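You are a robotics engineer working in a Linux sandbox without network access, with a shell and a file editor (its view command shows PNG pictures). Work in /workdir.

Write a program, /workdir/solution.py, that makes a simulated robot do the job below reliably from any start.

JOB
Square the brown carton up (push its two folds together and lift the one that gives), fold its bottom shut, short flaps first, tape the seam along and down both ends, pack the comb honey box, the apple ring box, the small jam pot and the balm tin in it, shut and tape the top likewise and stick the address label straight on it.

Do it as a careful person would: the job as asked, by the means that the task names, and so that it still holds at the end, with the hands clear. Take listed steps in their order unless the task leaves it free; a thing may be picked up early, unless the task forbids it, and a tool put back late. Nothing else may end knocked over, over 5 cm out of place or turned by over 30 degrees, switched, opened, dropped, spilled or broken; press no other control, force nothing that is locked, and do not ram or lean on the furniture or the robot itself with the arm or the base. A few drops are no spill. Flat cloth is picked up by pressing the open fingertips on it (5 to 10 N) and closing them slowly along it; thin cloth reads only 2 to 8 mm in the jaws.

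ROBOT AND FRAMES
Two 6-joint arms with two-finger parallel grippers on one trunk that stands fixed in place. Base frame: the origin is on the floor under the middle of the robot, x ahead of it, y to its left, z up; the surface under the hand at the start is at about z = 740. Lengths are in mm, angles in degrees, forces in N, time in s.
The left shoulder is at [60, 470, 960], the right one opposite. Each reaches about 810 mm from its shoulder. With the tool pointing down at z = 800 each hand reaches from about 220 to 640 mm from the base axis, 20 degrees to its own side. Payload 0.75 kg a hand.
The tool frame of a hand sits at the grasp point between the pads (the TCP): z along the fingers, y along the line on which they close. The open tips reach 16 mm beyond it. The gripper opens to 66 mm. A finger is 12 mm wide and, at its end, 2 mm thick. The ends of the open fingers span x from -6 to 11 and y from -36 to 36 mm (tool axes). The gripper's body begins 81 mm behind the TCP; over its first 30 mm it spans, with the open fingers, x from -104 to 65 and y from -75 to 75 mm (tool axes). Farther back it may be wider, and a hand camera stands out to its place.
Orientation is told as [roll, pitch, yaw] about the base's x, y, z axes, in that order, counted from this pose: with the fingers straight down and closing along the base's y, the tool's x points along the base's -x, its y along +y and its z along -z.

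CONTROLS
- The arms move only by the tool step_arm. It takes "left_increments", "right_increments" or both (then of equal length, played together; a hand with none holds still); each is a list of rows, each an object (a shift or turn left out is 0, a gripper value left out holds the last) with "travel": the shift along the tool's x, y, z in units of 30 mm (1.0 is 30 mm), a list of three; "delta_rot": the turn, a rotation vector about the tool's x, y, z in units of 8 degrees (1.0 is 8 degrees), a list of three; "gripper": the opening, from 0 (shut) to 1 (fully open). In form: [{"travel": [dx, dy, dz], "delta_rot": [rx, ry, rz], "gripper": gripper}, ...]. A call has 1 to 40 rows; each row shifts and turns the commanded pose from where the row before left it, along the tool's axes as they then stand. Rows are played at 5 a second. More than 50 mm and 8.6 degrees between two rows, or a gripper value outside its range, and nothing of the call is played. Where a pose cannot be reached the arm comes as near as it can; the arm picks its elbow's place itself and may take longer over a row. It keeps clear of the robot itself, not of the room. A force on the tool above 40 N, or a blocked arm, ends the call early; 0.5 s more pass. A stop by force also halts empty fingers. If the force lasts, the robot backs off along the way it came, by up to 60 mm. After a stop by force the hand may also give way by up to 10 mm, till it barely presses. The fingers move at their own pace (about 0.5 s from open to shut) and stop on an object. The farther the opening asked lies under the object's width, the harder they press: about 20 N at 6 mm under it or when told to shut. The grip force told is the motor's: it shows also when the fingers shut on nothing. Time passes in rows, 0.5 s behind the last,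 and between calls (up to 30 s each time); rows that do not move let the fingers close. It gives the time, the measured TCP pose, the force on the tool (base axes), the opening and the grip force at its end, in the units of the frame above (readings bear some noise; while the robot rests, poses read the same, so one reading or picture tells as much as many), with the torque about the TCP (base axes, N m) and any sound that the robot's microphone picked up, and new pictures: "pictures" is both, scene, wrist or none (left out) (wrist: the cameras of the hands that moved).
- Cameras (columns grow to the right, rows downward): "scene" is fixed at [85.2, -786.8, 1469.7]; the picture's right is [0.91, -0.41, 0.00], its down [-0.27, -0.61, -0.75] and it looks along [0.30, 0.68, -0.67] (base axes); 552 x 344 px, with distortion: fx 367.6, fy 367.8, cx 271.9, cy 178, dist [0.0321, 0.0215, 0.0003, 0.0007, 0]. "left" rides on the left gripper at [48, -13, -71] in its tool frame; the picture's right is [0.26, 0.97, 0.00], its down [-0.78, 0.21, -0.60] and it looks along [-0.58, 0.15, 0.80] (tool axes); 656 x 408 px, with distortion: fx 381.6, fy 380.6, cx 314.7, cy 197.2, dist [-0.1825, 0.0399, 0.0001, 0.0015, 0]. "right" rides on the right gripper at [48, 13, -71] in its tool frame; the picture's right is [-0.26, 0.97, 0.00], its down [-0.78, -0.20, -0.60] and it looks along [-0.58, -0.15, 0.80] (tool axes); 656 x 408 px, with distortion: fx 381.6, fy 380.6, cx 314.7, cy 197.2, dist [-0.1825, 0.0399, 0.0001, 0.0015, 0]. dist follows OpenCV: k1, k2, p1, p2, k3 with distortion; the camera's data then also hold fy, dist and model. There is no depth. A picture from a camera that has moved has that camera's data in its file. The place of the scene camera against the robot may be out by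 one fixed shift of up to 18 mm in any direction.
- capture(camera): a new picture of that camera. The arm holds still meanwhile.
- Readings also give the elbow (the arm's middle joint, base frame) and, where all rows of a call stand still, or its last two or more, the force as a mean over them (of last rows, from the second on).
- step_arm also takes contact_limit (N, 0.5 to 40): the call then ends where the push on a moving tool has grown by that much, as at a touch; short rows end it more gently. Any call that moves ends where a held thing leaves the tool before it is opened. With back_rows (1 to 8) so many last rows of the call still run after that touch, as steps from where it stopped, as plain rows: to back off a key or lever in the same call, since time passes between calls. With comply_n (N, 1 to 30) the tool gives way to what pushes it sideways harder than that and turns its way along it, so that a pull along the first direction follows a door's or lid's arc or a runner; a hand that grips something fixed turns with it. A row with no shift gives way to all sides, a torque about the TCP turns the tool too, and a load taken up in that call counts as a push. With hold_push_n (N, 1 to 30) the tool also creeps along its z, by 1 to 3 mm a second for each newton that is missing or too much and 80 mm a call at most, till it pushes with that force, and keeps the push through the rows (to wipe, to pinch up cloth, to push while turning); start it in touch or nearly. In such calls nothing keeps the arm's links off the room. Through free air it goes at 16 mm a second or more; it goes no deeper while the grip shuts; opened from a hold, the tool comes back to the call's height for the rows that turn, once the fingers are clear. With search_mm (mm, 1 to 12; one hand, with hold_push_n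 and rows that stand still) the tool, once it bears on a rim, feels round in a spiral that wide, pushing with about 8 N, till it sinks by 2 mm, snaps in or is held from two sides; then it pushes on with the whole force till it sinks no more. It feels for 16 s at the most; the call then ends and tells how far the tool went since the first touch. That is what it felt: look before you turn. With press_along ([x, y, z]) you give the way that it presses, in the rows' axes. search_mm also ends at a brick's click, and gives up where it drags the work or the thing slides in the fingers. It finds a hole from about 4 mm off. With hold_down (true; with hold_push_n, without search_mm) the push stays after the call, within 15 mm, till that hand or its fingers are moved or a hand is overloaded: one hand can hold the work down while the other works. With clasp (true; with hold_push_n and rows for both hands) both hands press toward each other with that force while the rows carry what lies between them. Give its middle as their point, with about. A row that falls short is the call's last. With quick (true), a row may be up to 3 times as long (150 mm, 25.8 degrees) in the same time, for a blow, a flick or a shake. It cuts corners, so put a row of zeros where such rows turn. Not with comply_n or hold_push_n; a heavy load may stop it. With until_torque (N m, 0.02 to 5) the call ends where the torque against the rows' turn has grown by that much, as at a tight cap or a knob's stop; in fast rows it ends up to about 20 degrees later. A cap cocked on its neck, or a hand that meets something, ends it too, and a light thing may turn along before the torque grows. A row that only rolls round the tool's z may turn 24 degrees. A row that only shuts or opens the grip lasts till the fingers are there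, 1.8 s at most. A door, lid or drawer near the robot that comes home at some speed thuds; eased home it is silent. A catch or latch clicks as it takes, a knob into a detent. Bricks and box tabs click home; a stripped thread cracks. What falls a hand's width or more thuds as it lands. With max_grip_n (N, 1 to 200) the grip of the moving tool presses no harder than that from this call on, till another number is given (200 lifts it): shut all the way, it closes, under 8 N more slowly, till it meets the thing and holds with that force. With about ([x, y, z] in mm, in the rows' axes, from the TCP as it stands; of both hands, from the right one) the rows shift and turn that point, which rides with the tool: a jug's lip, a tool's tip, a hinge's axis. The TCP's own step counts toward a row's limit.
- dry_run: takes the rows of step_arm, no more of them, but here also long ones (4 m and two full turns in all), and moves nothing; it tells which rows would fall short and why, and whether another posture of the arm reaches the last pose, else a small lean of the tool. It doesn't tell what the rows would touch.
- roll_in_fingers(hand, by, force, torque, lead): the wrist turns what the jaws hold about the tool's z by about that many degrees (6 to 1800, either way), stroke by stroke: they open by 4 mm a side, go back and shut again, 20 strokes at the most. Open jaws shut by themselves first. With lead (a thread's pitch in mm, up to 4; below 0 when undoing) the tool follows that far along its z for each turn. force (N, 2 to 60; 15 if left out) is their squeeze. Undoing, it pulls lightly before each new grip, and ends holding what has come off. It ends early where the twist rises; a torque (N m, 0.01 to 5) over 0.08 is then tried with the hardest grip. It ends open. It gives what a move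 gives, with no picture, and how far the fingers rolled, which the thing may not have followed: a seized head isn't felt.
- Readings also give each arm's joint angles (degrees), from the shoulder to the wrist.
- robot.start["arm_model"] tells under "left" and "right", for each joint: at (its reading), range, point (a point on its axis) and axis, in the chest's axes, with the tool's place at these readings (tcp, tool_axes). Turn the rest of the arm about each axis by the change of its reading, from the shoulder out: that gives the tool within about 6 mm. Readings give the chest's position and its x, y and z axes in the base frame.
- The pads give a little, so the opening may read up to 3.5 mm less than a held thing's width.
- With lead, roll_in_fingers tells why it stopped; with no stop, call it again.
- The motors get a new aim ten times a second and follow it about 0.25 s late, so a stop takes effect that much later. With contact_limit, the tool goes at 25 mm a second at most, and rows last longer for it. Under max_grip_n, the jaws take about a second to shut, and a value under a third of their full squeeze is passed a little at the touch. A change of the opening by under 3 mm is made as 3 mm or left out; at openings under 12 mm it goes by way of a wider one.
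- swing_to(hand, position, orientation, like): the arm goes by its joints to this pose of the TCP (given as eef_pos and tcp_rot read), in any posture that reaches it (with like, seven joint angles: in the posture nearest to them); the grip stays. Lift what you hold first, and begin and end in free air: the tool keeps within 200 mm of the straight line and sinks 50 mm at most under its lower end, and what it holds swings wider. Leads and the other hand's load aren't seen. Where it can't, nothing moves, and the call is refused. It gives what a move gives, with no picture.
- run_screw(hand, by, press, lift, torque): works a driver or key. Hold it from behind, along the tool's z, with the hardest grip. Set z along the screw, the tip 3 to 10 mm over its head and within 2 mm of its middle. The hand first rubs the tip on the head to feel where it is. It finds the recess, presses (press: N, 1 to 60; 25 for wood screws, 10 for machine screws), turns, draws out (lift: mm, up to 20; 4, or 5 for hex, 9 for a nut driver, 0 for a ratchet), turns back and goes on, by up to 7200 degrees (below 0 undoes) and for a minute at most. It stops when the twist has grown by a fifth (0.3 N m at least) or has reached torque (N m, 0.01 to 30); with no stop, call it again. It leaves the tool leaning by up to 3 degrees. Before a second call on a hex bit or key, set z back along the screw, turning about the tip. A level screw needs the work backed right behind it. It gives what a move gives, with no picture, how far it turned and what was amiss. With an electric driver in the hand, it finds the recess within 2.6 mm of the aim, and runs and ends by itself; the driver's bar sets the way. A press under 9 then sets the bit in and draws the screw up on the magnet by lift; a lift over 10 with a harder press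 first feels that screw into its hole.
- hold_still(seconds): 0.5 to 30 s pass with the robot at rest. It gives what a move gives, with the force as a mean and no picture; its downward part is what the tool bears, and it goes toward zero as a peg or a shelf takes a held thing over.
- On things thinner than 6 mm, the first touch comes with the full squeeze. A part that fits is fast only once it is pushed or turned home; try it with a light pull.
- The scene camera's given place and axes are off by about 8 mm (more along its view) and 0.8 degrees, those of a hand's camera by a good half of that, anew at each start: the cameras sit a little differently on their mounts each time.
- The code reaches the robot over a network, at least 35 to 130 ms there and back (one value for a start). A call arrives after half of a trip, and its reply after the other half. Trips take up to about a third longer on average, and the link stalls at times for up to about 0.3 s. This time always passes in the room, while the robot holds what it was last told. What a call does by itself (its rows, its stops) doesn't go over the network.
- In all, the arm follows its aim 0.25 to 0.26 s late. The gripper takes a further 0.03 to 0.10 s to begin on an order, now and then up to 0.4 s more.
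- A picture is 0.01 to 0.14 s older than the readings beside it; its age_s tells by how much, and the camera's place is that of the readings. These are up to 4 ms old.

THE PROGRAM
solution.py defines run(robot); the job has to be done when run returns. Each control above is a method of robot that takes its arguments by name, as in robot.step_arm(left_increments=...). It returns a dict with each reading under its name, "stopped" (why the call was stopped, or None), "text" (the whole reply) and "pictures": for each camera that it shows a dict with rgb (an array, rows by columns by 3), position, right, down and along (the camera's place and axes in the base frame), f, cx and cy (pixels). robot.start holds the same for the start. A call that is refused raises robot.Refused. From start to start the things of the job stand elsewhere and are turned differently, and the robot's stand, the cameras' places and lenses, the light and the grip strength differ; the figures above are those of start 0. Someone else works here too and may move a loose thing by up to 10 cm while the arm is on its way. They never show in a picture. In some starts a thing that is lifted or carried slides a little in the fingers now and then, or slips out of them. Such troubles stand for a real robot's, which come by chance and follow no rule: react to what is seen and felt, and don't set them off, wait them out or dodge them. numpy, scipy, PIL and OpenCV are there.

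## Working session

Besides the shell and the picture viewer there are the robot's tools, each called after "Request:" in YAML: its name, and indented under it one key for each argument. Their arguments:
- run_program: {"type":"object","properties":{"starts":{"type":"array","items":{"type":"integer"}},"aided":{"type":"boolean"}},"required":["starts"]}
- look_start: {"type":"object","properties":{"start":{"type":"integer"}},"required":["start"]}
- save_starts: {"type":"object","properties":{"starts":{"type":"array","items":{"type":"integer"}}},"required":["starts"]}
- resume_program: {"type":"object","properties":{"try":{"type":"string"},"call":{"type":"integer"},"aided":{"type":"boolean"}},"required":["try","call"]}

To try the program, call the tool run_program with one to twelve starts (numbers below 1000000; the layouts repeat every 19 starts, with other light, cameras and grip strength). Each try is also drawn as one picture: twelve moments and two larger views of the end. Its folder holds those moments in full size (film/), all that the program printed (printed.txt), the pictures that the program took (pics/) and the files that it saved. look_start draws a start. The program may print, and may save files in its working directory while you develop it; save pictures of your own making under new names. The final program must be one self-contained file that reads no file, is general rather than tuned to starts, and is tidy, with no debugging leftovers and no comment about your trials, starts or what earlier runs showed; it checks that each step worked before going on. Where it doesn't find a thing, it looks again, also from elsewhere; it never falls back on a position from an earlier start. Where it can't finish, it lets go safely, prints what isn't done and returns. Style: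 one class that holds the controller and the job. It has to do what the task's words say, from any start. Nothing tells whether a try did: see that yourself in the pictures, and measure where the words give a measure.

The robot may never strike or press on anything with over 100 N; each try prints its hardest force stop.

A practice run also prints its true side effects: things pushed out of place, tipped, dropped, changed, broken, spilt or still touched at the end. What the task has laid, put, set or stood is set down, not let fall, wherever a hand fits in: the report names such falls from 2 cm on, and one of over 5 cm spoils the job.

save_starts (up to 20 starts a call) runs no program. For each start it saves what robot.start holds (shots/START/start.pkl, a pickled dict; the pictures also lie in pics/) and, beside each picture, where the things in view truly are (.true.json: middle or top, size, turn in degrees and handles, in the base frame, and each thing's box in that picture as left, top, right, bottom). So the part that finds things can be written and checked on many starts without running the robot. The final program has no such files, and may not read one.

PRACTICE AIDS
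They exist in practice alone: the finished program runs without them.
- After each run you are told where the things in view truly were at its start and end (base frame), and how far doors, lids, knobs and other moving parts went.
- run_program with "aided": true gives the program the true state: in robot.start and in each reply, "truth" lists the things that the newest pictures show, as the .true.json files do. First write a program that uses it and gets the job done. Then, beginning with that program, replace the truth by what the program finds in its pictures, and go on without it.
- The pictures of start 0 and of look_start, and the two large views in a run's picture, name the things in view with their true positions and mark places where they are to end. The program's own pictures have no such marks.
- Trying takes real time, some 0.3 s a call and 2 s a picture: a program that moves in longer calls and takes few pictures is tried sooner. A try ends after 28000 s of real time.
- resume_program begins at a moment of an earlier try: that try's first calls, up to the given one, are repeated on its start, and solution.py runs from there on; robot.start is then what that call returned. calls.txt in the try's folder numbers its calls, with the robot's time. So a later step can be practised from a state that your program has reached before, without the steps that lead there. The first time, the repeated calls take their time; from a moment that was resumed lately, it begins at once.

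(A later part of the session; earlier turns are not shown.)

View /workdir/v/m.png

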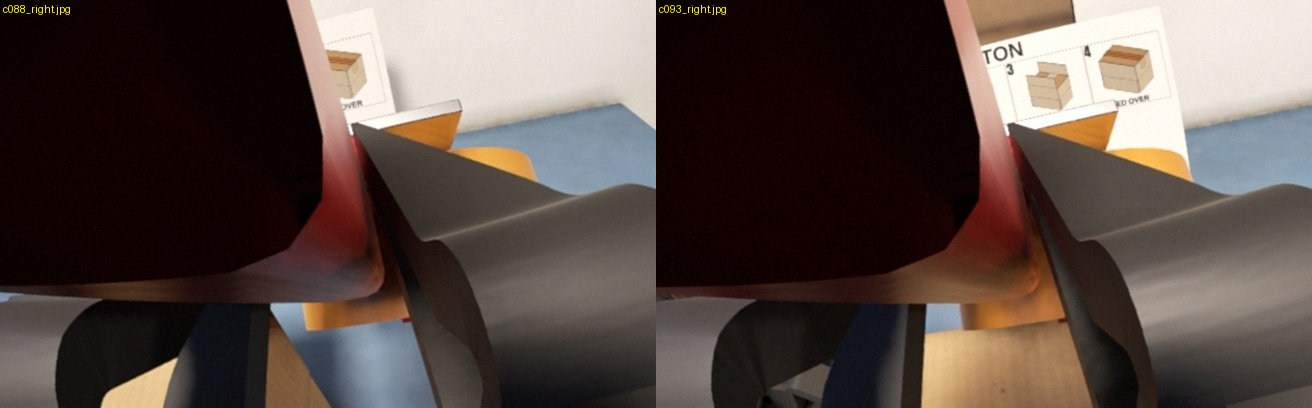

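```bash
cd /workdir; ls; ls src dev; wc -l src/*.py; cat src/a_head.py src/b_motion.py
```

```text
dev
pics
runs
shots
solution.py
src
start0
v
dev:
ba.pkl
base.py
cam.py
core.py
devkit.py
e1.py
e10.py
e11.py
e12.py
e13.py
e14.py
e15.py
e16.py
e17.py
e18.py
e2.py
e3.py
e4.py
e5.py
e6.py
e7.py
e8.py
e9.py
edge.py
fake.py
fingers.pkl
fit1.py
lay.py
lib.py
mk.py
mont.py
o.sh
pnp.pkl
probe1.py
t1.py
t10.py
t11.py
t12.py
t13.py
t14.py
t15.py
t16.py
t17.py
t18.py
t2.py
t3.py
t4.py
t5.py
t6.py
t7.py
t8.py
t9.py
try.sh
views.py

src:
a_head.py
b_motion.py
c_camera.py
d_fit.py
e_room.py
e_survey.py
g_stand.py
h_flaps.py
i_tape.py
z_tail.py
  149 src/a_head.py
  166 src/b_motion.py
   98 src/c_camera.py
  194 src/d_fit.py
   98 src/e_room.py
   11 src/e_survey.py
   57 src/g_stand.py
   62 src/h_flaps.py
   22 src/i_tape.py
    0 src/z_tail.py
  857 total
"""Square a carton up, tape its bottom, pack it, tape its top and label it.

Lengths are in mm and angles in degrees. Poses are true poses in the base frame: the errors of the joint
readings and of the camera mounts are measured on the flat carton first and taken out from then on.
"""
import re
from types import SimpleNamespace

import cv2
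import numpy as np
from scipy.spatial.transform import Rotation

HANDS = ('left', 'right')
X, Y, Z = np.eye(3)
TABLE = 740.
OPEN = 66.
LENGTH, WIDTH, FLAP, CARD = 240., 170., 85., 4.
JOINT_RANGE = np.array([[-175, 175], [-104, 70], [2, 178], [-175, 175], [-105, 126], [-175, 175]])
SURVEY = {
    'left': [(39, 21, 55, 11, 113, 28), (40, 10, 89, 18, 94, 23), (23, 47, 66, 79, 89, 50), (35, -7, 129, 95, 52, 33),
             (71, 18, 94, -15, 22, 146), (69, 22, 78, -18, 66, -21), (48, 15, 94, 5, 30, -105), (29, 33, 78, 45, 59, -151)],
    'right': [(24, 7, 76, 13, 113, 12), (-5, 3, 92, -11, 105, -19), (-50, 8, 128, 55, 96, 49), (13, 24, 88, 33, 80, 124),
              (40, -3, 106, 2, 91, 9), (-2, 26, 86, 25, 103, -68), (27, 2, 111, 5, 55, -143), (-42, -12, 138, 32, 73, -136)]}
REST = {'left': (45, -5, 90, 0, 80, 0), 'right': (20, -12, 92, 0, 85, 0)}
JOINT_WEIGHT = np.array([1, 1, .8, .4, .5, .25])
GRIPPER_BALLS = [(0, -54, -94, 25), (0, 54, -94, 25), (0, 0, -105, 34), (40, 0, -95, 28), (-80, 0, -106, 29),
                 (-42, 0, -118, 26), (0, 0, -150, 38), (0, 0, -200, 42)]
TOOL_DOWN = np.diag([-1., 1., -1.])
TOOL_IN_WRIST = np.array([[0, 0, 1.], [0, 1, 0], [-1, 0, 0]])


def vec(*values):
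    return np.array(values, float)


def unit(v):
    return np.asarray(v, float) / np.linalg.norm(v)


def cos(degrees):
    return np.cos(np.radians(degrees))


def sin(degrees):
    return np.sin(np.radians(degrees))


def turn(axis, degrees):
    """Rotation matrix about a unit axis."""
    return cv2.Rodrigues(np.asarray(axis, float) * np.radians(degrees))[0]


def turn_vector(rotation):
    return np.degrees(Rotation.from_matrix(rotation).as_rotvec())


def frame(z, x=None, y=None):
    """Axes with the given z and an x or y as near to the given one as can be."""
    z = unit(z)
    y = unit(np.cross(z, np.cross(y, z) if x is None else x))
    return np.column_stack([np.cross(y, z), y, z])


def wrap(degrees, period=360.):
    return (degrees + period / 2) % period - period / 2


def shoulder(hand):
    return vec(60, 470 if hand == 'left' else -470, 960)


def forward(hand, q):
    """Tool position and axes for six joint angles."""
    side = -1 if hand == 'left' else 1
    upper = turn(Z, side * q[0]) @ turn(Y, q[1])
    lower = upper @ turn(Y, q[2] - 90)
    wrist = lower @ turn(X, side * q[3]) @ turn(Y, q[4]) @ turn(X, side * q[5])
    return shoulder(hand) + upper @ vec(59.5, 0, 300) + 300 * lower[:, 0] + 200 * wrist[:, 0], wrist @ TOOL_IN_WRIST


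def inverse(hand, position, axes, like=None):
    """Joint angles for a tool pose, in the posture nearest to like; None beyond reach."""
    side = -1 if hand == 'left' else 1
    wrist = position - 200 * axes[:, 2] - shoulder(hand)
    out, span, upper = np.hypot(*wrist[:2]), np.linalg.norm(wrist), np.hypot(59.5, 300)
    if span > upper + 299:
        return None
    heading = np.degrees(np.arctan2(wrist[1], wrist[0]))
    lean = np.arctan2(out, wrist[2]) - np.arccos((upper ** 2 + span ** 2 - 300 ** 2) / (2 * upper * span))
    dip = np.degrees(np.arctan2(upper * np.cos(lean) - wrist[2], out - upper * np.sin(lean)))
    lift = np.degrees(lean - np.arctan2(59.5, 300))
    m = (turn(Z, heading) @ turn(Y, dip)).T @ axes @ TOOL_IN_WRIST.T
    roll, bend, spin = np.degrees([np.arctan2(m[1, 0], -m[2, 0]), np.arccos(np.clip(m[0, 0], -1, 1)),
                                   np.arctan2(m[0, 1], m[0, 2])])
    arm = side * heading, lift, dip + 90 - lift
    postures = [vec(*arm, side * roll, bend, side * spin),
                vec(*arm, wrap(side * roll + 180), -bend, wrap(side * spin + 180))]
    return postures[0] if like is None else min(postures, key=lambda q: np.abs(q - like).sum())


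def joint_margin(q):
    return -np.inf if q is None else np.minimum(q - JOINT_RANGE[:, 0], JOINT_RANGE[:, 1] - q).min()


def block(xs, ys, zs):
    """The corners of a box."""
    return np.array([(x, y, z) for x in xs for y in ys for z in zs], float)


def blend(first, second, share):
    """Axes that lie part of the way between two others."""
    return first @ turn(turn_vector(first.T @ second), share)


def pointing(heading, pitch, roll=0.):
    """Tool axes that point along a heading and dip by pitch; without roll the jaws lie level and the camera hangs below."""
    return turn(Z, heading) @ turn(Y, pitch) @ TOOL_IN_WRIST @ turn(Z, roll)


def ski(point, normal, heading, opening, overlap):
    """The pose that lays the fingers' flat side on a point, facing against normal, with the ends overlap past it."""
    along = turn(Z, heading) @ X
    axes = frame(along - Z * (along @ normal) / normal[2], x=-normal) @ turn(Y, 11.5)
    return tip(point, axes, opening, (8 + .2 * overlap, 0, 17 - overlap))


def tip(point, axes, opening=None, at=(3, 0, 17)):
    """The pose that puts a spot of the tool, by default the fingers' ends, at a point."""
    return point - axes @ vec(*at), axes, opening


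class CartonJob:
    """The controller of both arms and the job that they do."""

    def __init__(self, robot):
        self.robot = robot
        self.reading = dict(robot.start)
        self.offset = {hand: np.zeros(6) for hand in HANDS}
        self.mount_error = {name: np.zeros(6) for name in HANDS + ('scene',)}
        self.balance = {name: np.ones(3) for name in self.mount_error}
        self.stand = self.boxes([block((-300, 150), (-620, 620), (700, 805)), block((-160, -40), (-60, 60), (800, 1800))])
        self.load = {hand: [] for hand in HANDS}
        self.mount, self.things = {}, {}
        self.aim, self.goal, self.drift, self.trim = {}, {}, {}, {}
        for hand in HANDS:
            self.restart_aim(hand)
            position, axes = self.read_pose(hand)
            picture = robot.start['pictures'][hand]
            self.mount[hand] = axes.T @ (picture['position'] - position), axes.T @ self.picture_axes(picture)

    # ---------------------------------------------------------------- moving the arms

    def read_pose(self, hand):
        axes = Rotation.from_euler('xyz', self.reading[hand + '_tcp_rot'], degrees=True).as_matrix() @ TOOL_DOWN
        return vec(*self.reading[hand + '_eef_pos']), axes

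    def read_joints(self, hand):
        rounded = vec(*self.reading[hand + '_joint angles'])[[0, 1, 3, 4, 5, 6]]
        fine = inverse(hand, *self.read_pose(hand), rounded)
        return rounded if fine is None or np.abs(fine - rounded).max() > .2 else (fine + rounded) / 2

    def pose(self, hand):
        """Where the tool truly is."""
        return forward(hand, self.read_joints(hand) + self.offset[hand])

    def goal_pose(self, hand):
        return forward(hand, self.goal[hand] + self.offset[hand])

    def force(self, hand):
        return vec(*self.reading[hand + '_ft_force'])

    def opening(self, hand):
        return self.reading[hand + '_grip_width']

    def restart_aim(self, hand):
        """The robot's commanded pose is the measured one, as it is after a stop."""
        self.aim[hand] = self.read_pose(hand)
        self.goal[hand] = self.read_joints(hand)
        self.drift[hand] = np.zeros(6)
        self.trim[hand] = np.zeros(6)

    def anchor(self, hand):
        """Tell the arm to stay where it is."""
        self.restart_aim(hand)
        self.command(hand, *forward(hand, self.goal[hand] + self.lead(hand, self.goal[hand], 0)))

    def command(self, hand, position, axes):
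        """Give an arm its commanded pose as an absolute one, so that it is known again after a stop."""
        angles = Rotation.from_matrix(axes @ TOOL_DOWN).as_euler('xyz', degrees=True)
        try:
            self.reading.update(self.robot.swing_to(hand=hand, position=position.tolist(), orientation=angles.tolist(),
                                                    like=self.reading[hand + '_joint angles']))
            self.aim[hand] = position, axes
        except self.robot.Refused:
            self.restart_aim(hand)

    @staticmethod
    def lead(hand, q, drift):
        """How far the command has to be ahead of the joints to make up for their sag and friction."""
        position, axes = forward(hand, q)
        reach = np.hypot(*(position - 130 * axes[:, 2] - shoulder(hand))[:2])
        return vec(.17, .2 + .0019 * reach, .42, .28, .26, .25) * drift - vec(0, .0026 * reach, .55, -.1, -.1, 0)

    def play(self, tracks, pictures='none', **options):
        """Play rows of (joint goal, opening) for one or both hands, leading sag and friction. True if not stopped."""
        aims = {hand: [] for hand in tracks}
        for hand, track in tracks.items():
            goal, drift, trim = self.goal[hand], self.drift[hand], self.trim[hand]
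            for q, opening in track:
                drift = np.clip(drift + (q - goal) / .25, -1, 1)
                trim = trim * np.exp(-np.abs(q - goal).max() / 25)
                goal = q
                aims[hand].append((*forward(hand, q + trim + self.lead(hand, q, drift)), opening, (goal, drift, trim)))
        rows = []
        last = {hand: self.aim[hand] for hand in tracks}
        for step in zip(*aims.values()):
            step = dict(zip(aims, step))
            shift = {hand: step[hand][0] - last[hand][0] for hand in step}
            swing = {hand: turn_vector(last[hand][1].T @ step[hand][1]) for hand in step}
            parts = int(max(max(np.linalg.norm(shift[hand]) / 49, np.linalg.norm(swing[hand]) / 8.5) for hand in step)) + 1
            for _ in range(parts):
                rows.append({})
                for hand, (_, _, opening, state) in step.items():
                    position, axes = last[hand]
                    row = {'travel': (axes.T @ shift[hand] / parts / 30).tolist(), 'delta_rot': (swing[hand] / parts / 8).tolist()}
                    if opening is not None:
                        row['gripper'] = float(opening / OPEN)
                    last[hand] = position + shift[hand] / parts, axes @ turn(swing[hand], 1 / parts)
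                    rows[-1][hand] = row, last[hand], state
        while rows:
            increments = {hand + '_increments': [row[hand][0] for row in rows[:40]] for hand in tracks}
            self.reading.update(self.robot.step_arm(pictures='none' if rows[40:] else pictures, **increments, **options))
            slipped = re.search(r'row (\d+).*held thing', self.reading['stopped'] or '')
            if not slipped and (self.reading['stopped'] or 'out of reach' in self.reading['text']):
                for hand in HANDS if self.reading['stopped'] else tracks:
                    self.anchor(hand)
                return False
            played = max(1, min(int(slipped[1]) if slipped else 40, len(rows)))
            for hand in tracks:
                _, self.aim[hand], (self.goal[hand], self.drift[hand], self.trim[hand]) = rows[played - 1][hand]
            for hand in HANDS if slipped else ():
                self.command(hand, *self.aim[hand])
            rows = rows[played:]
        return True

    def eased(self, hand, track, rest):
        """A track that slows down before its end and then rests."""
        before, (last, opening) = track[-2][0] if len(track) > 1 else self.goal[hand], track[-1]
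        return track[:-1] + [(before + share * (last - before), opening) for share in (.6, .88)] + track[-1:] * (1 + rest)

    def move(self, left=None, right=None, speed=150., spin=36., rest=0, **options):
        """Move in straight lines through waypoints (position, axes[, opening]); both hands keep in step."""
        ways = {hand: way if isinstance(way, list) else [way] for hand, way in zip(HANDS, (left, right)) if way is not None}
        tracks = {hand: [] for hand in ways}
        here = {hand: self.goal_pose(hand) for hand in ways}
        for index in range(max(map(len, ways.values()))):
            legs = {}
            for hand, way in ways.items():
                position, axes, opening = (*way[min(index, len(way) - 1)], None)[:3]
                position = here[hand][0] if position is None else position
                axes = here[hand][1] if axes is None else axes
                legs[hand] = position - here[hand][0], turn_vector(here[hand][1].T @ axes), opening
            count = int(5 * max(max(np.linalg.norm(shift) / speed, np.linalg.norm(swing) / spin)
                                for shift, swing, _ in legs.values()) - 1e-6) + 1
            for hand, (shift, swing, opening) in legs.items():
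                position, axes = here[hand]
                for share in np.arange(1, count + 1) / count:
                    here[hand] = position + share * shift, axes @ turn(swing, share)
                    before = (tracks[hand][-1][0] if tracks[hand] else self.goal[hand]) + self.offset[hand]
                    q = inverse(hand, *here[hand], before)
                    if joint_margin(q) < 0 or np.abs(q - before).max() > 70:
                        raise RuntimeError(f'the {hand} arm cannot reach {here[hand][0].round()}')
                    tracks[hand].append((q - self.offset[hand], opening))
        return self.play({hand: self.eased(hand, track, rest) for hand, track in tracks.items()}, **options)

    def move_both(self, pairs, **options):
        return self.move(*map(list, zip(*pairs)), **options)

    def shift(self, hand, by, opening=None, **options):
        return self.move(**{hand: (self.goal_pose(hand)[0] + by, None, opening)}, **options)

    def grip(self, hand, opening, **options):
        return self.play({hand: [(self.goal[hand], opening)] * 5}, **options)

    def move_joints(self, left=None, right=None, opening=None, rest=0, speed=220., **options):
        """Move by the joints through lists of true joint angles."""
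        ways = {hand: np.atleast_2d(way) - self.offset[hand] for hand, way in zip(HANDS, (left, right)) if way is not None}
        tracks = {hand: [] for hand in ways}
        here = {hand: self.goal[hand] for hand in ways}
        for index in range(max(map(len, ways.values()))):
            legs = {hand: way[min(index, len(way) - 1)] - here[hand] for hand, way in ways.items()}
            count = 1
            for hand, leg in legs.items():
                poses = [forward(hand, here[hand] + leg * share) for share in np.linspace(0, 1, 11)]
                for (p0, r0), (p1, r1) in zip(poses, poses[1:]):
                    count = max(count, int(50 * np.linalg.norm(p1 - p0) / speed) + 1,
                                int(50 * np.linalg.norm(turn_vector(r0.T @ r1)) / 40) + 1, int(np.abs(leg).max() / 14) + 1)
            for hand, leg in legs.items():
                tracks[hand] += [(here[hand] + leg * share, opening) for share in np.arange(1, count + 1) / count]
                here[hand] = here[hand] + leg
        return self.play({hand: self.eased(hand, track, rest) for hand, track in tracks.items()}, **options)

    def settle(self, *hands, tolerance=1.5):
        """Trim the commands till the tools rest within tolerance of their goals."""
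        for _ in range(3):
            off = [hand for hand in hands if np.linalg.norm(self.pose(hand)[0] - self.goal_pose(hand)[0]) > tolerance]
            if not off:
                return
            for hand in off:
                error = self.goal[hand] - self.read_joints(hand)
                error[np.abs(error) < vec(.08, .08, .1, .3, .3, .6)] = 0
                sliding = self.drift[hand] * np.sign(error) > .9
                self.trim[hand] = self.trim[hand] + .8 * error * sliding
                self.drift[hand] = np.where(error == 0, self.drift[hand], np.sign(error))
            self.play({hand: [(self.goal[hand], None)] * 3 for hand in off})
```

```bash
cd /workdir; cat src/c_camera.py src/d_fit.py
```

```text
    # ---------------------------------------------------------------- cameras

    @staticmethod
    def picture_axes(picture):
        u, _, vt = np.linalg.svd(np.column_stack([picture['right'], picture['down'], picture['along']]))
        return u @ vt

    def look(self, *names):
        """New shots from the named cameras, with the arms at rest."""
        hands = [name for name in names if name in HANDS]
        if hands:
            self.play({hand: [(self.goal[hand], None)] for hand in hands}, pictures='both' if 'scene' in names else 'wrist')
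        else:
            self.reading.update(self.robot.capture(camera='scene'))
        return [self.shot(name) for name in names]

    def shot(self, name):
        """The newest picture of a camera, with what is needed to place it."""
        return self.develop(name, self.reading['pictures'][name], {hand: self.read_joints(hand) for hand in HANDS},
                            {hand: self.opening(hand) for hand in HANDS})

    def develop(self, name, picture, joints, openings):
        """Take the lens distortion out of a picture and work out its colours."""
        height, width = picture['rgb'].shape[:2]
        size = (width, height) if name == 'scene' else (width + 100, height + 60)
        shot = SimpleNamespace(name=name, joints=joints, openings=openings, focal=picture['f'], middle=vec(*size) / 2,
                               given=(vec(*picture['position']), self.picture_axes(picture)))
        lens = np.array([[picture['f'], 0, picture['cx']], [0, picture['fy'], picture['cy']], [0, 0, 1]])
        pinhole = np.array([[shot.focal, 0, shot.middle[0]], [0, shot.focal, shot.middle[1]], [0, 0, 1]])
        columns, rows = cv2.initUndistortRectifyMap(lens, vec(*picture['dist']), None, pinhole, size, cv2.CV_32FC1)
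        shot.inside = (columns > 1) & (columns < width - 2) & (rows > 1) & (rows < height - 2)
        shot.raw = cv2.GaussianBlur(cv2.remap(picture['rgb'].astype(np.float32), columns, rows, cv2.INTER_LINEAR), (0, 0), .6)
        self.tint(self.place(shot))
        shot.seen = self.unhidden(shot)
        return shot

    def tint(self, shot):
        """Take the camera's colour cast out of a shot."""
        shot.rgb = shot.raw * self.balance[shot.name].astype(np.float32)
        red, green, blue = cv2.split(shot.rgb)
        shot.light = (red + green + blue) / 3
        shot.warm = (red - blue) / (red + blue + 20)
        shot.green = (2 * green - red - blue) / (2 * green + red + blue + 40)

    def balance_colours(self, shots):
        """Set a camera's gains so that the table, the bluest large area before the robot, always has the same hue."""
        grid = np.stack(np.meshgrid(np.arange(260, 560, 6.), np.arange(-550, 300, 6.), [TABLE]), axis=-1)[:, :, 0]
        colours = np.vstack([self.sample(shot.raw, self.project(shot, grid))[self.sample(shot.seen, self.project(shot, grid)) > .99]
                             for shot in shots])
        colours = colours[(colours.mean(axis=1) > 50) & (colours.max(axis=1) < 250)]
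        if len(colours) > 300:
            colours = colours[np.argsort(colours[:, 0] / colours[:, 2])]
            table = np.median(colours[len(colours) // 20:len(colours) // 3], axis=0)
            self.balance[shots[0].name] = np.clip(vec(.87, 1, 1.14) * table[1] / table, .85, 1.15)
        for shot in shots:
            self.tint(shot)

    def place(self, shot):
        """Give a shot its camera's true place."""
        error = self.mount_error[shot.name]
        if shot.name == 'scene':
            shot.eye, shot.axes = shot.given[0] + error[:3], turn(error[3:], 1) @ shot.given[1]
        else:
            position, axes = forward(shot.name, shot.joints[shot.name] + self.offset[shot.name])
            shot.eye = position + axes @ (self.mount[shot.name][0] + error[:3])
            shot.axes = axes @ turn(error[3:], 1) @ self.mount[shot.name][1]
        return shot

    @staticmethod
    def project(shot, points):
        local = (points - shot.eye) @ shot.axes
        return shot.middle + shot.focal * local[..., :2] / np.maximum(local[..., 2:], 5)

    @staticmethod
    def on_plane(shot, pixels, point, normal=Z):
        """Where the rays through these pixels meet a plane."""
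        flat = (np.asarray(pixels, float) - shot.middle) / shot.focal
        rays = np.concatenate([flat, np.ones_like(flat[..., :1])], axis=-1) @ shot.axes.T
        return shot.eye + rays * ((point - shot.eye) @ normal / (rays @ normal))[..., None]

    @staticmethod
    def sample(image, pixels):
        pixels = pixels.astype(np.float32)
        return cv2.remap(image.astype(np.float32), pixels[..., 0], pixels[..., 1], cv2.INTER_LINEAR)

    def outline(self, shot, solids):
        """The pixels that convex solids cover."""
        mask = np.zeros(shot.light.shape, np.uint8)
        for solid in solids:
            depth = (solid - shot.eye) @ shot.axes[:, 2] - 12
            front, behind = solid[depth > 0], solid[depth <= 0]
            if len(front):
                share = depth[depth > 0, None] / (depth[depth > 0, None] - depth[None, depth <= 0])
                cut = (front[:, None] + share[..., None] * (behind[None] - front[:, None])).reshape(-1, 3)
                pixels = self.project(shot, np.vstack([front, cut]))
                cv2.fillConvexPoly(mask, cv2.convexHull(np.round(pixels * 4).astype(np.int32)), 1, shift=2)
        return mask

    # ---------------------------------------------------------------- fitting shapes to pictures

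    def hand_solids(self, hand, joints, opening):
        """The two fingers and the body of a gripper."""
        position, axes = forward(hand, joints + self.offset[hand])
        finger = np.vstack([block((-3, 8), (0, 2), [18.5]), block((-26, 21), (0, 30), [-45]), block((-26, 21), (0, 30), [-66])])
        solids = [(finger + Y * opening / 2) * (1, side, 1) for side in (-1, 1)]
        solids += [block((-27, 27), (-76, 76), (-66, -100)), block((-104, 65), (-32, 32), (-70, -140)), block((-32, 32), (-32, 32), (-100, -240))]
        return [position + solid @ axes.T for solid in solids]

    def unhidden(self, shot, margin=9):
        """The pixels of a shot that no gripper covers."""
        solids = []
        for hand in HANDS:
            parts = self.hand_solids(hand, shot.joints[hand], shot.openings[hand])
            solids += parts[:2] if hand == shot.name else parts
        hidden = self.outline(shot, solids)
        return shot.inside & (cv2.distanceTransform(1 - hidden, cv2.DIST_L2, 3) > (3 if shot.name == 'scene' else margin))

    def rim_samples(self, shot, solids, spacing):
        """Spots along the joint outline of convex solids, as pairs of corners, shares between them and outward normals."""
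        covered = self.outline(shot, solids)
        spots, base = [], 0
        for solid in solids:
            pixels = self.project(shot, solid)
            depth = (solid - shot.eye) @ shot.axes[:, 2]
            ring = cv2.convexHull(pixels.astype(np.float32), returnPoints=False).ravel()
            for a, b in zip(ring, np.roll(ring, -1)):
                along = pixels[b] - pixels[a]
                length = np.linalg.norm(along)
                if length > 2 and min(depth[a], depth[b]) > 20:
                    count = int(min(length, 600) / spacing) + 1
                    spots += [(base + a, base + b, (i + .5) / count, along[1] / length, -along[0] / length) for i in range(count)]
            base += len(solid)
        spots = np.array(spots).reshape(-1, 5)
        if not len(spots):
            return spots
        outside = self.spot_pixels(shot, np.vstack(solids), spots) + 3.5 * spots[:, 3:]
        return spots[(self.sample(1 - covered, outside[None])[0] > .9)]

    def spot_pixels(self, shot, corners, spots):
        first, second = corners[spots[:, 0].astype(int)], corners[spots[:, 1].astype(int)]
        return self.project(shot, first + spots[:, 2:3] * (second - first))

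    def match_rim(self, shot, solids, paint, reach, spacing=9.):
        """Find, along the normals of the outline, where the painted region truly ends."""
        inner, outer, contrast = paint
        spots = self.rim_samples(shot, solids, spacing)
        if not len(spots):
            return spots, np.zeros((0, 2)), 0
        pixels = self.spot_pixels(shot, np.vstack(solids), spots)
        steps = np.arange(-reach - 4, reach + 4.1, .5)
        line = pixels[:, None] + steps[:, None] * spots[:, None, 3:]
        inner, outer, contrast, seen = (self.sample(image, line) for image in (inner, outer, contrast, shot.seen))

        def shifted(rows, by):
            return rows[:, 8 + by:rows.shape[1] - 8 + by]

        strength = np.abs(shifted(contrast, -2) - shifted(contrast, 2))
        fits = (shifted(inner, -7) > .5) & (shifted(outer, 7) > .5) & (np.minimum(shifted(seen, -8), shifted(seen, 8)) > .99)
        best = np.argmax(strength * fits * np.exp(-.5 * (steps[8:-8] / reach) ** 2), axis=1)
        index = np.arange(len(spots))
        best = np.clip(best, 1, strength.shape[1] - 2)
        before, peak, after = (strength[index, best + k] for k in (-1, 0, 1))
        found = steps[8:-8][best] + .5 * np.clip(.5 * (before - after) / np.minimum(before - 2 * peak + after, -1e-6), -1, 1)
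        good = fits[index, best] & (peak > 6)
        return spots[good], (pixels + found[:, None] * spots[:, 3:])[good], int((seen[:, len(steps) // 2] > .99).sum())

    def fit(self, shots, build, start, spread, paint, reaches=(20, 10, 5, 3), spacing=9.):
        """Adjust the numbers of a shape till its outline lies on the edges in the shots.

        build turns the numbers into solids; spread tells how far each may stray from start. Gives the numbers,
        the count of outline spots that agree and the count of those in view.
        """
        numbers, start, spread = np.array(start, float), np.array(start, float), np.array(spread, float)
        paints = [paint(shot) for shot in shots]
        agree = in_view = 0
        for reach in reaches:
            solids = build(numbers)
            matches = [self.match_rim(shot, solids, colours, reach, spacing) for shot, colours in zip(shots, paints)]
            in_view = sum(count for _, _, count in matches)

            def misses(values):
                corners = np.vstack(build(values))
                return np.concatenate([((self.spot_pixels(shot, corners, spots) - pixels) * spots[:, 3:]).sum(axis=1)
                                       for shot, (spots, pixels, _) in zip(shots, matches)])

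            miss = misses(numbers)
            slopes = np.column_stack([(misses(numbers + .01 * nudge) - miss) / .01 for nudge in np.eye(len(numbers))])
            step = np.zeros(len(numbers))
            for scale in (reach / 2, reach / 3, reach / 5, reach / 6, reach / 6):
                weight = 1 / (1 + ((miss + slopes @ step) / max(scale, .7)) ** 2) / max(2, reach / 2) ** 2
                step = -np.linalg.solve(slopes.T @ (slopes * weight[:, None]) + np.diag(spread ** -2),
                                        slopes.T @ (weight * miss) + (numbers - start) / spread ** 2)
            numbers += step
            agree = int((np.abs(miss + slopes @ step) < 2).sum())
        build(numbers)
        return numbers, agree, in_view

    # ---------------------------------------------------------------- the carton's shape

    @staticmethod
    def carton_solids(middle, axes, square=90., flaps=np.zeros((2, 4))):
        """Walls and flaps. The carton's x runs left to right, y bottom to top, z from its front wall to its back wall.

        flaps holds the bottom's and the top's angles in the order front, right, back, left.
        """
        side = WIDTH * vec(cos(square), 0, sin(square))
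        left, right = -(LENGTH * X + side) / 2, (LENGTH * X - side) / 2
        ring = [left, right, right + side, left + side, left]
        solids = []
        for wall, (a, b) in enumerate(zip(ring, ring[1:])):
            half, along = np.linalg.norm(b - a) / 2, unit(b - a)
            out = vec(along[2], 0, -along[0])
            height = 47. if wall % 2 else 51.
            centre = (a + b + CARD * out) / 2
            solids.append(centre + block((-half, half), (-height, height), (-CARD / 2, CARD / 2)) @ [along, Y, out])
            for end, angle in zip((-Y, Y), np.radians(flaps[:, wall])):
                away, face = end * np.cos(angle) - out * np.sin(angle), out * np.cos(angle) + end * np.sin(angle)
                solids.append(centre + height * end + block((3 - half, half - 3), (0, FLAP), (-CARD / 2, CARD / 2)) @ [along, away, face])
        return [middle + solid @ axes.T for solid in solids]

    def lying_carton(self, x, y, yaw, square=2., flaps=np.zeros((2, 4))):
        middle = vec(x, y, TABLE + 3.5) + turn(Z, yaw) @ vec(cos(square), 0, sin(square)) * WIDTH / 2
        return self.carton_solids(middle, turn(Z, yaw), square, flaps)

    @staticmethod
    def card_on_table(shot):
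        return (shot.warm > .11) & (shot.warm < .55), shot.warm < -.07, shot.rgb[..., 0] - shot.rgb[..., 2]

    def find_flat_carton(self, shots):
        """A rough place and turn of the flat carton: where the most card and the least table fall inside its outline."""
        xs, ys = np.arange(0, 900, 6.), np.arange(-800, 500, 6.)
        grid = np.stack(np.meshgrid(xs, ys, [TABLE + 10], indexing='ij'), axis=-1)[:, :, 0]
        votes, weights = 0., 0.
        for shot in shots:
            card, table, _ = self.card_on_table(shot)
            pixels = self.project(shot, grid)
            nearness = (400 / np.linalg.norm(grid - shot.eye, axis=2)) ** 2 * ((grid - shot.eye) @ shot.axes[:, 2] > 50)
            votes = votes + nearness * self.sample((card * 1. - table) * shot.seen, pixels)
            weights = weights + nearness * self.sample((card | table) * shot.seen, pixels)
        votes = (votes / (weights + .3)).astype(np.float32)
        cells = np.stack(np.meshgrid(*[np.arange(-50, 51) * 6.] * 2, indexing='ij'), axis=-1)
        best = -np.inf, None
        for yaw in range(-170, -9, 3):
            beyond = (np.abs(cells @ turn(Z, yaw)[:2, :2]) - ((LENGTH + WIDTH) / 2, 135)).max(axis=2)
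            score = cv2.filter2D(votes, -1, ((beyond < 0) - .7 * ((beyond >= 0) & (beyond < 35))).astype(np.float32), borderType=cv2.BORDER_CONSTANT)
            i, j = np.unravel_index(score.argmax(), score.shape)
            if score[i, j] > best[0]:
                best = score[i, j], vec(*(vec(xs[i], ys[j]) - turn(Z, yaw)[:2, 0] * WIDTH / 2), yaw)
        return best[1]

    def fit_mount(self, shots):
        """Place a hand camera on its gripper by the outline of the open fingers, which is the same in all its shots."""
        hand, fingers = shots[0].name, SimpleNamespace(**vars(shots[0]))
        fingers.light = np.sort([shot.raw.max(axis=2) for shot in shots], axis=0)[-2]
        rows, columns = np.indices(fingers.light.shape)
        fingers.seen = fingers.inside & (rows < 330) & (np.abs(columns - fingers.middle[0]) < 255)
        tip = np.vstack([block((-2, 7.9), (0, 1.8), [17]), block((-17.7, 16.9), (4.2, 20.5), [-27])]) + Y * OPEN / 2

        def build(error):
            fingers.eye, fingers.axes = self.mount[hand][0] + error[:3], turn(error[3:], 1) @ self.mount[hand][1]
            return [tip, tip * (1, -1, 1)]

        error, agree, in_view = self.fit([fingers], build, np.zeros(6), [5] * 3 + [.3] * 3,
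                                         lambda shot: (shot.light < 125, shot.light > 135, shot.light), (45, 30, 18, 12, 8, 5, 3), 3.)
        return (error, [.8] * 3 + [.4] * 3) if agree > .6 * in_view else (np.zeros(6), [4.] * 3 + [.4] * 3)

    def calibrate(self, shots):
        """Fit the joint offsets and camera mounts together with the flat carton. Gives its place, or None."""
        def build(numbers):
            for index, hand in enumerate(HANDS):
                self.offset[hand], self.mount_error[hand] = numbers[3 + 12 * index:][:12].reshape(2, 6).copy()
            self.mount_error['scene'] = numbers[27:].copy()
            for shot in shots:
                self.place(shot)
            return self.lying_carton(*numbers[:3])

        start, spread = [], [100, 100, 20]
        for name in self.balance:
            own = [shot for shot in shots if shot.name == name]
            self.balance_colours(own)
            if name in HANDS:
                self.mount_error[name], doubt = self.fit_mount(own)
                start += [0] * 6 + list(self.mount_error[name])
                spread += [2.] * 6 + doubt
        for shot in shots:
            shot.seen = self.unhidden(self.place(shot))
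        start = np.r_[self.find_flat_carton(shots), start, np.zeros(6)]
        numbers, agree, in_view = self.fit(shots, build, start, spread + [12.] * 3 + [.8] * 3, self.card_on_table,
                                           (60, 45, 30, 20, 12, 8, 5, 3, 3))
        self.quality = agree, in_view
        return numbers[:3] if agree > 400 and agree > .5 * in_view else None
```

```bash
cd /workdir; cat src/e_room.py src/e_survey.py src/g_stand.py
```

```text
    # ---------------------------------------------------------------- keeping clear of things

    def arm_balls(self, hand, q, opening):
        """Balls (x, y, z, radius) that cover an arm: its fingers (the first eight), the rest of it, and its load."""
        position, axes = forward(hand, q)
        balls = [(3, side * (opening / 2 + out), z, radius) for side in (-1, 1)
                 for out, z, radius in ((2, 11, 7), (5, -8, 12), (11, -32, 19), (12, -60, 22))]
        balls = np.array(balls + GRIPPER_BALLS + self.load[hand], float)
        balls[:, :3] = position + balls[:, :3] @ axes.T
        elbow = shoulder(hand) + turn(Z, (-1 if hand == 'left' else 1) * q[0]) @ turn(Y, q[1]) @ vec(59.5, 0, 300)
        forearm = np.linspace(position - 200 * axes[:, 2], elbow, 6)[1:]
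        return np.vstack([balls[:16], np.column_stack([forearm, np.full(5, 40.)]), balls[16:]])

    @staticmethod
    def boxes(solids):
        """Middles, axes and half sizes of boxes that are given by their corners."""
        solids = np.array(solids).reshape(-1, 8, 3)
        edges = (solids[:, [4, 2, 1]] - solids[:, :1]).transpose(0, 2, 1)
        sizes = np.linalg.norm(edges, axis=1)
        return solids.mean(axis=1), edges / sizes[:, None], sizes / 2

    @staticmethod
    def gap(balls, boxes):
        """The least distance between balls and boxes."""
        middles, axes, halves = boxes
        beyond = np.abs((balls[None, :, :3] - middles[:, None]) @ axes) - halves[:, None]
        return (np.linalg.norm(np.maximum(beyond, 0), axis=2) + np.minimum(beyond.max(axis=2), 0) - balls[:, 3]).min(initial=np.inf)

    def obstacles(self, *leave_out):
        return self.boxes([solid for name, solids in self.things.items() if name not in leave_out for solid in solids])

    def room(self, q, balls, obstacles, other=None):
        """The least room, in mm or degrees, to the joints' ends, the robot's stand, the table, things and the other arm."""
        least = min(joint_margin(q) - 3, q[2] - 22, q[4] - 10, self.gap(balls, self.stand) - 38, self.gap(balls, obstacles),
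                    (balls[8:21, 2] - balls[8:21, 3]).min() - TABLE - 5)
        if other is not None:
            apart = np.linalg.norm(balls[:, None, :3] - other[None, :, :3], axis=2) - balls[:, 3:] - other[:, 3]
            least = min(least, apart.min() - 20)
        return least

    def leeway(self, left=None, right=None, touch=()):
        """The least room along poses (position, axes[, opening]). The fingers and their load may touch the named things."""
        ways = {hand: way if isinstance(way, list) else [way] for hand, way in zip(HANDS, (left, right)) if way is not None}
        others, touched = self.obstacles(*touch), self.obstacles(*(set(self.things) - set(touch)))
        least, before = np.inf, {}
        for index in range(max(map(len, ways.values()))):
            other = None
            for hand, way in ways.items():
                position, axes, opening = (*way[min(index, len(way) - 1)], None)[:3]
                q = inverse(hand, position, axes)
                if q is None or np.abs(q - before.get(hand, q)).max() > 100:
                    return -1000. + index
                balls = self.arm_balls(hand, q, self.opening(hand) if opening is None else opening)
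                least = min(least, self.room(q, balls, others, other), self.gap(balls[8:21], touched))
                before[hand], other = q, balls
        return least

    def travel(self, hand, position, axes, opening=None, **options):
        """Take an arm through free air to a pose, by the shortest of many ways that keeps clear of everything."""
        start, goal = self.goal[hand] + self.offset[hand], inverse(hand, position, axes)
        if joint_margin(goal) < 0:
            raise RuntimeError(f'the {hand} arm cannot reach {position.round()}')
        width = max(self.opening(hand), opening or 0)
        partner = HANDS[hand == 'left']
        other = self.arm_balls(partner, self.goal[partner] + self.offset[partner], self.opening(partner))
        obstacles, legs = self.obstacles(), {}

        def room(q):
            balls = self.arm_balls(hand, q, width)
            return min(self.room(q, balls, obstacles, other), (balls[:, 2] - balls[:, 3]).min() - TABLE)

        def leg(a, b):
            key = a.tobytes(), b.tobytes()
            if key not in legs:
                steps = np.linspace(a, b, int(np.abs((b - a) * JOINT_WEIGHT).max() / 2.5) + 3)
                legs[key] = min(room(q) - min(12, ends + 1.5 * min(np.abs(q - start).max(), np.abs(q - goal).max())) for q in steps)
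            return legs[key]

        def detours(q):
            place, turned = forward(hand, q)
            home = unit((shoulder(hand) - place) * (1, 1, 0))
            shifts = [Z * 50, Z * 120, Z * 190, -60 * turned[:, 2], Z * 90 - 70 * turned[:, 2], Z * 70 + home * 90, Z * 150 + home * 130]
            return [[]] + [[q] for q in (inverse(hand, place + shift, turned) for shift in shifts) if joint_margin(q) > 3]

        ends = min(room(start), room(goal)) - 2
        ways = [[start, *first, *middle, *last, goal] for first in detours(start) for last in detours(goal)
                for middle in ([], [vec(*REST[hand])], [np.r_[REST[hand][:3], (start + goal)[3:] / 2]])]
        ways.sort(key=lambda way: np.abs(np.diff(way, axis=0) * JOINT_WEIGHT).sum() + 5 * len(way))
        for shortfall in (0, -6):
            for way in ways:
                if all(leg(a, b) >= shortfall for a, b in zip(way, way[1:])):
                    return self.move_joints(**{hand: way[1:]}, opening=opening, **options)
        raise RuntimeError(f'the {hand} arm finds no free way to {position.round()}')

    def park(self, *hands):
        for hand in hands:
            self.travel(hand, *forward(hand, REST[hand]))

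    # ---------------------------------------------------------------- looking the table over

    def survey(self):
        """Look at the table from many sides. Gives the shots."""
        shots = []
        for index, (left, right) in enumerate(zip(SURVEY['left'], SURVEY['right'])):
            scene = index in (1, 7)
            self.move_joints(left, right, opening=OPEN, rest=2, pictures='both' if scene else 'wrist')
            shots += [self.shot(name) for name in HANDS + ('scene',) * scene]
        return shots

    # ---------------------------------------------------------------- standing the carton up

    def note_carton(self, middle, axes, square, flaps):
        self.carton = SimpleNamespace(middle=middle, axes=axes, square=square, flaps=np.array(flaps, float))
        self.things['carton'] = self.carton_solids(middle, axes, square, self.carton.flaps)

    def note_flaps(self, front, right, back, left):
        carton = self.carton
        self.note_carton(carton.middle, carton.axes, carton.square, [(front, right, back, left), carton.flaps[1]])

    def deck(self, position, axes, opening=None):
        """A pose from the standing carton's frame: x to its right, y to its back, z up from the upper long creases."""
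        turned = np.column_stack([self.carton.axes[:, 0], self.carton.axes[:, 2], Z])
        return self.carton.middle + 51 * Z + turned @ position, turned @ axes, opening

    def stand_up(self, place):
        """Take the lying tube by its upper bottom flap and set it down bottom up, still holding that flap."""
        middle, axes, square = self.carton.middle, self.carton.axes, self.carton.square
        standing = turn(Z, -90) @ turn(X, -90)
        slant = 85 * vec(cos(square), 0, sin(square))
        pinch = vec(0, -112, slant[2] + 2)
        corners = np.vstack([block((-120, 120), (-136, 136), [0]) + side * (slant + 3 * Z) for side in (-1, 1)])
        end = vec(*place, TABLE + 136) + standing @ (85 * Z - slant)

        def way(pitch, swing):
            grasp, tilted = frame(turn(Z, swing) @ Y, x=turn(Z, swing) @ X), axes @ turn(X, -pitch)
            poses = [(middle + axes @ pinch - back * (tilted @ grasp)[:, 2], tilted @ grasp, OPEN) for back in (70, 0)]
            for share in np.linspace(0, 1, 7):
                turned, centre = blend(tilted, standing, share), middle + (end - middle) * share
                centre[2] = TABLE + 25 * np.sqrt(share) - (corners @ turned.T)[:, 2].min()
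                poses.append((centre + turned @ pinch, turned @ grasp, 0))
            return poses + [(end + standing @ pinch - 2 * Z, standing @ grasp, 0)]

        poses = max((way(pitch, swing) for pitch in (8, 15, 22, 30, 38) for swing in (0, 15, 30, -15)),
                    key=lambda poses: min(10, self.leeway(None, poses, ['carton'])))
        self.travel('right', *poses[0])
        self.move(right=poses[1], speed=70)
        self.move(right=[(*poses[1][:2], 30), (*poses[2][:2], 16)], speed=60)
        self.grip('right', 0)
        self.move(right=poses[3:-1], speed=90, spin=25)
        self.move(right=poses[-1], speed=35, rest=2)
        self.note_carton(end, standing, square, self.carton.flaps)

    def square_up(self, place):
        """While the right hand holds the back, push the front past square so that it springs back to square."""
        back = vec(place[0] + 85, place[1], TABLE + 150)

        def push(square, off=0):
            return tip(back + vec(-150 * sin(square), 124 + 150 * cos(square) + off, 0), pointing(-90, 25), 0)

        self.travel('left', *push(self.carton.square - 8, 25))
        self.move([push(square) for square in (80, 95, 110, 125)], speed=70, rest=5)
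        self.move([push(square) for square in (110, 95, 88)] + [push(88, 30)], speed=60)
        self.grip('right', 40)
        self.move((self.goal_pose('left')[0] + vec(0, 60, 60), None), (self.goal_pose('right')[0] + 80 * Z, None))
        self.note_carton(back - vec(85, 0, 14), self.carton.axes, 90, self.carton.flaps)
```

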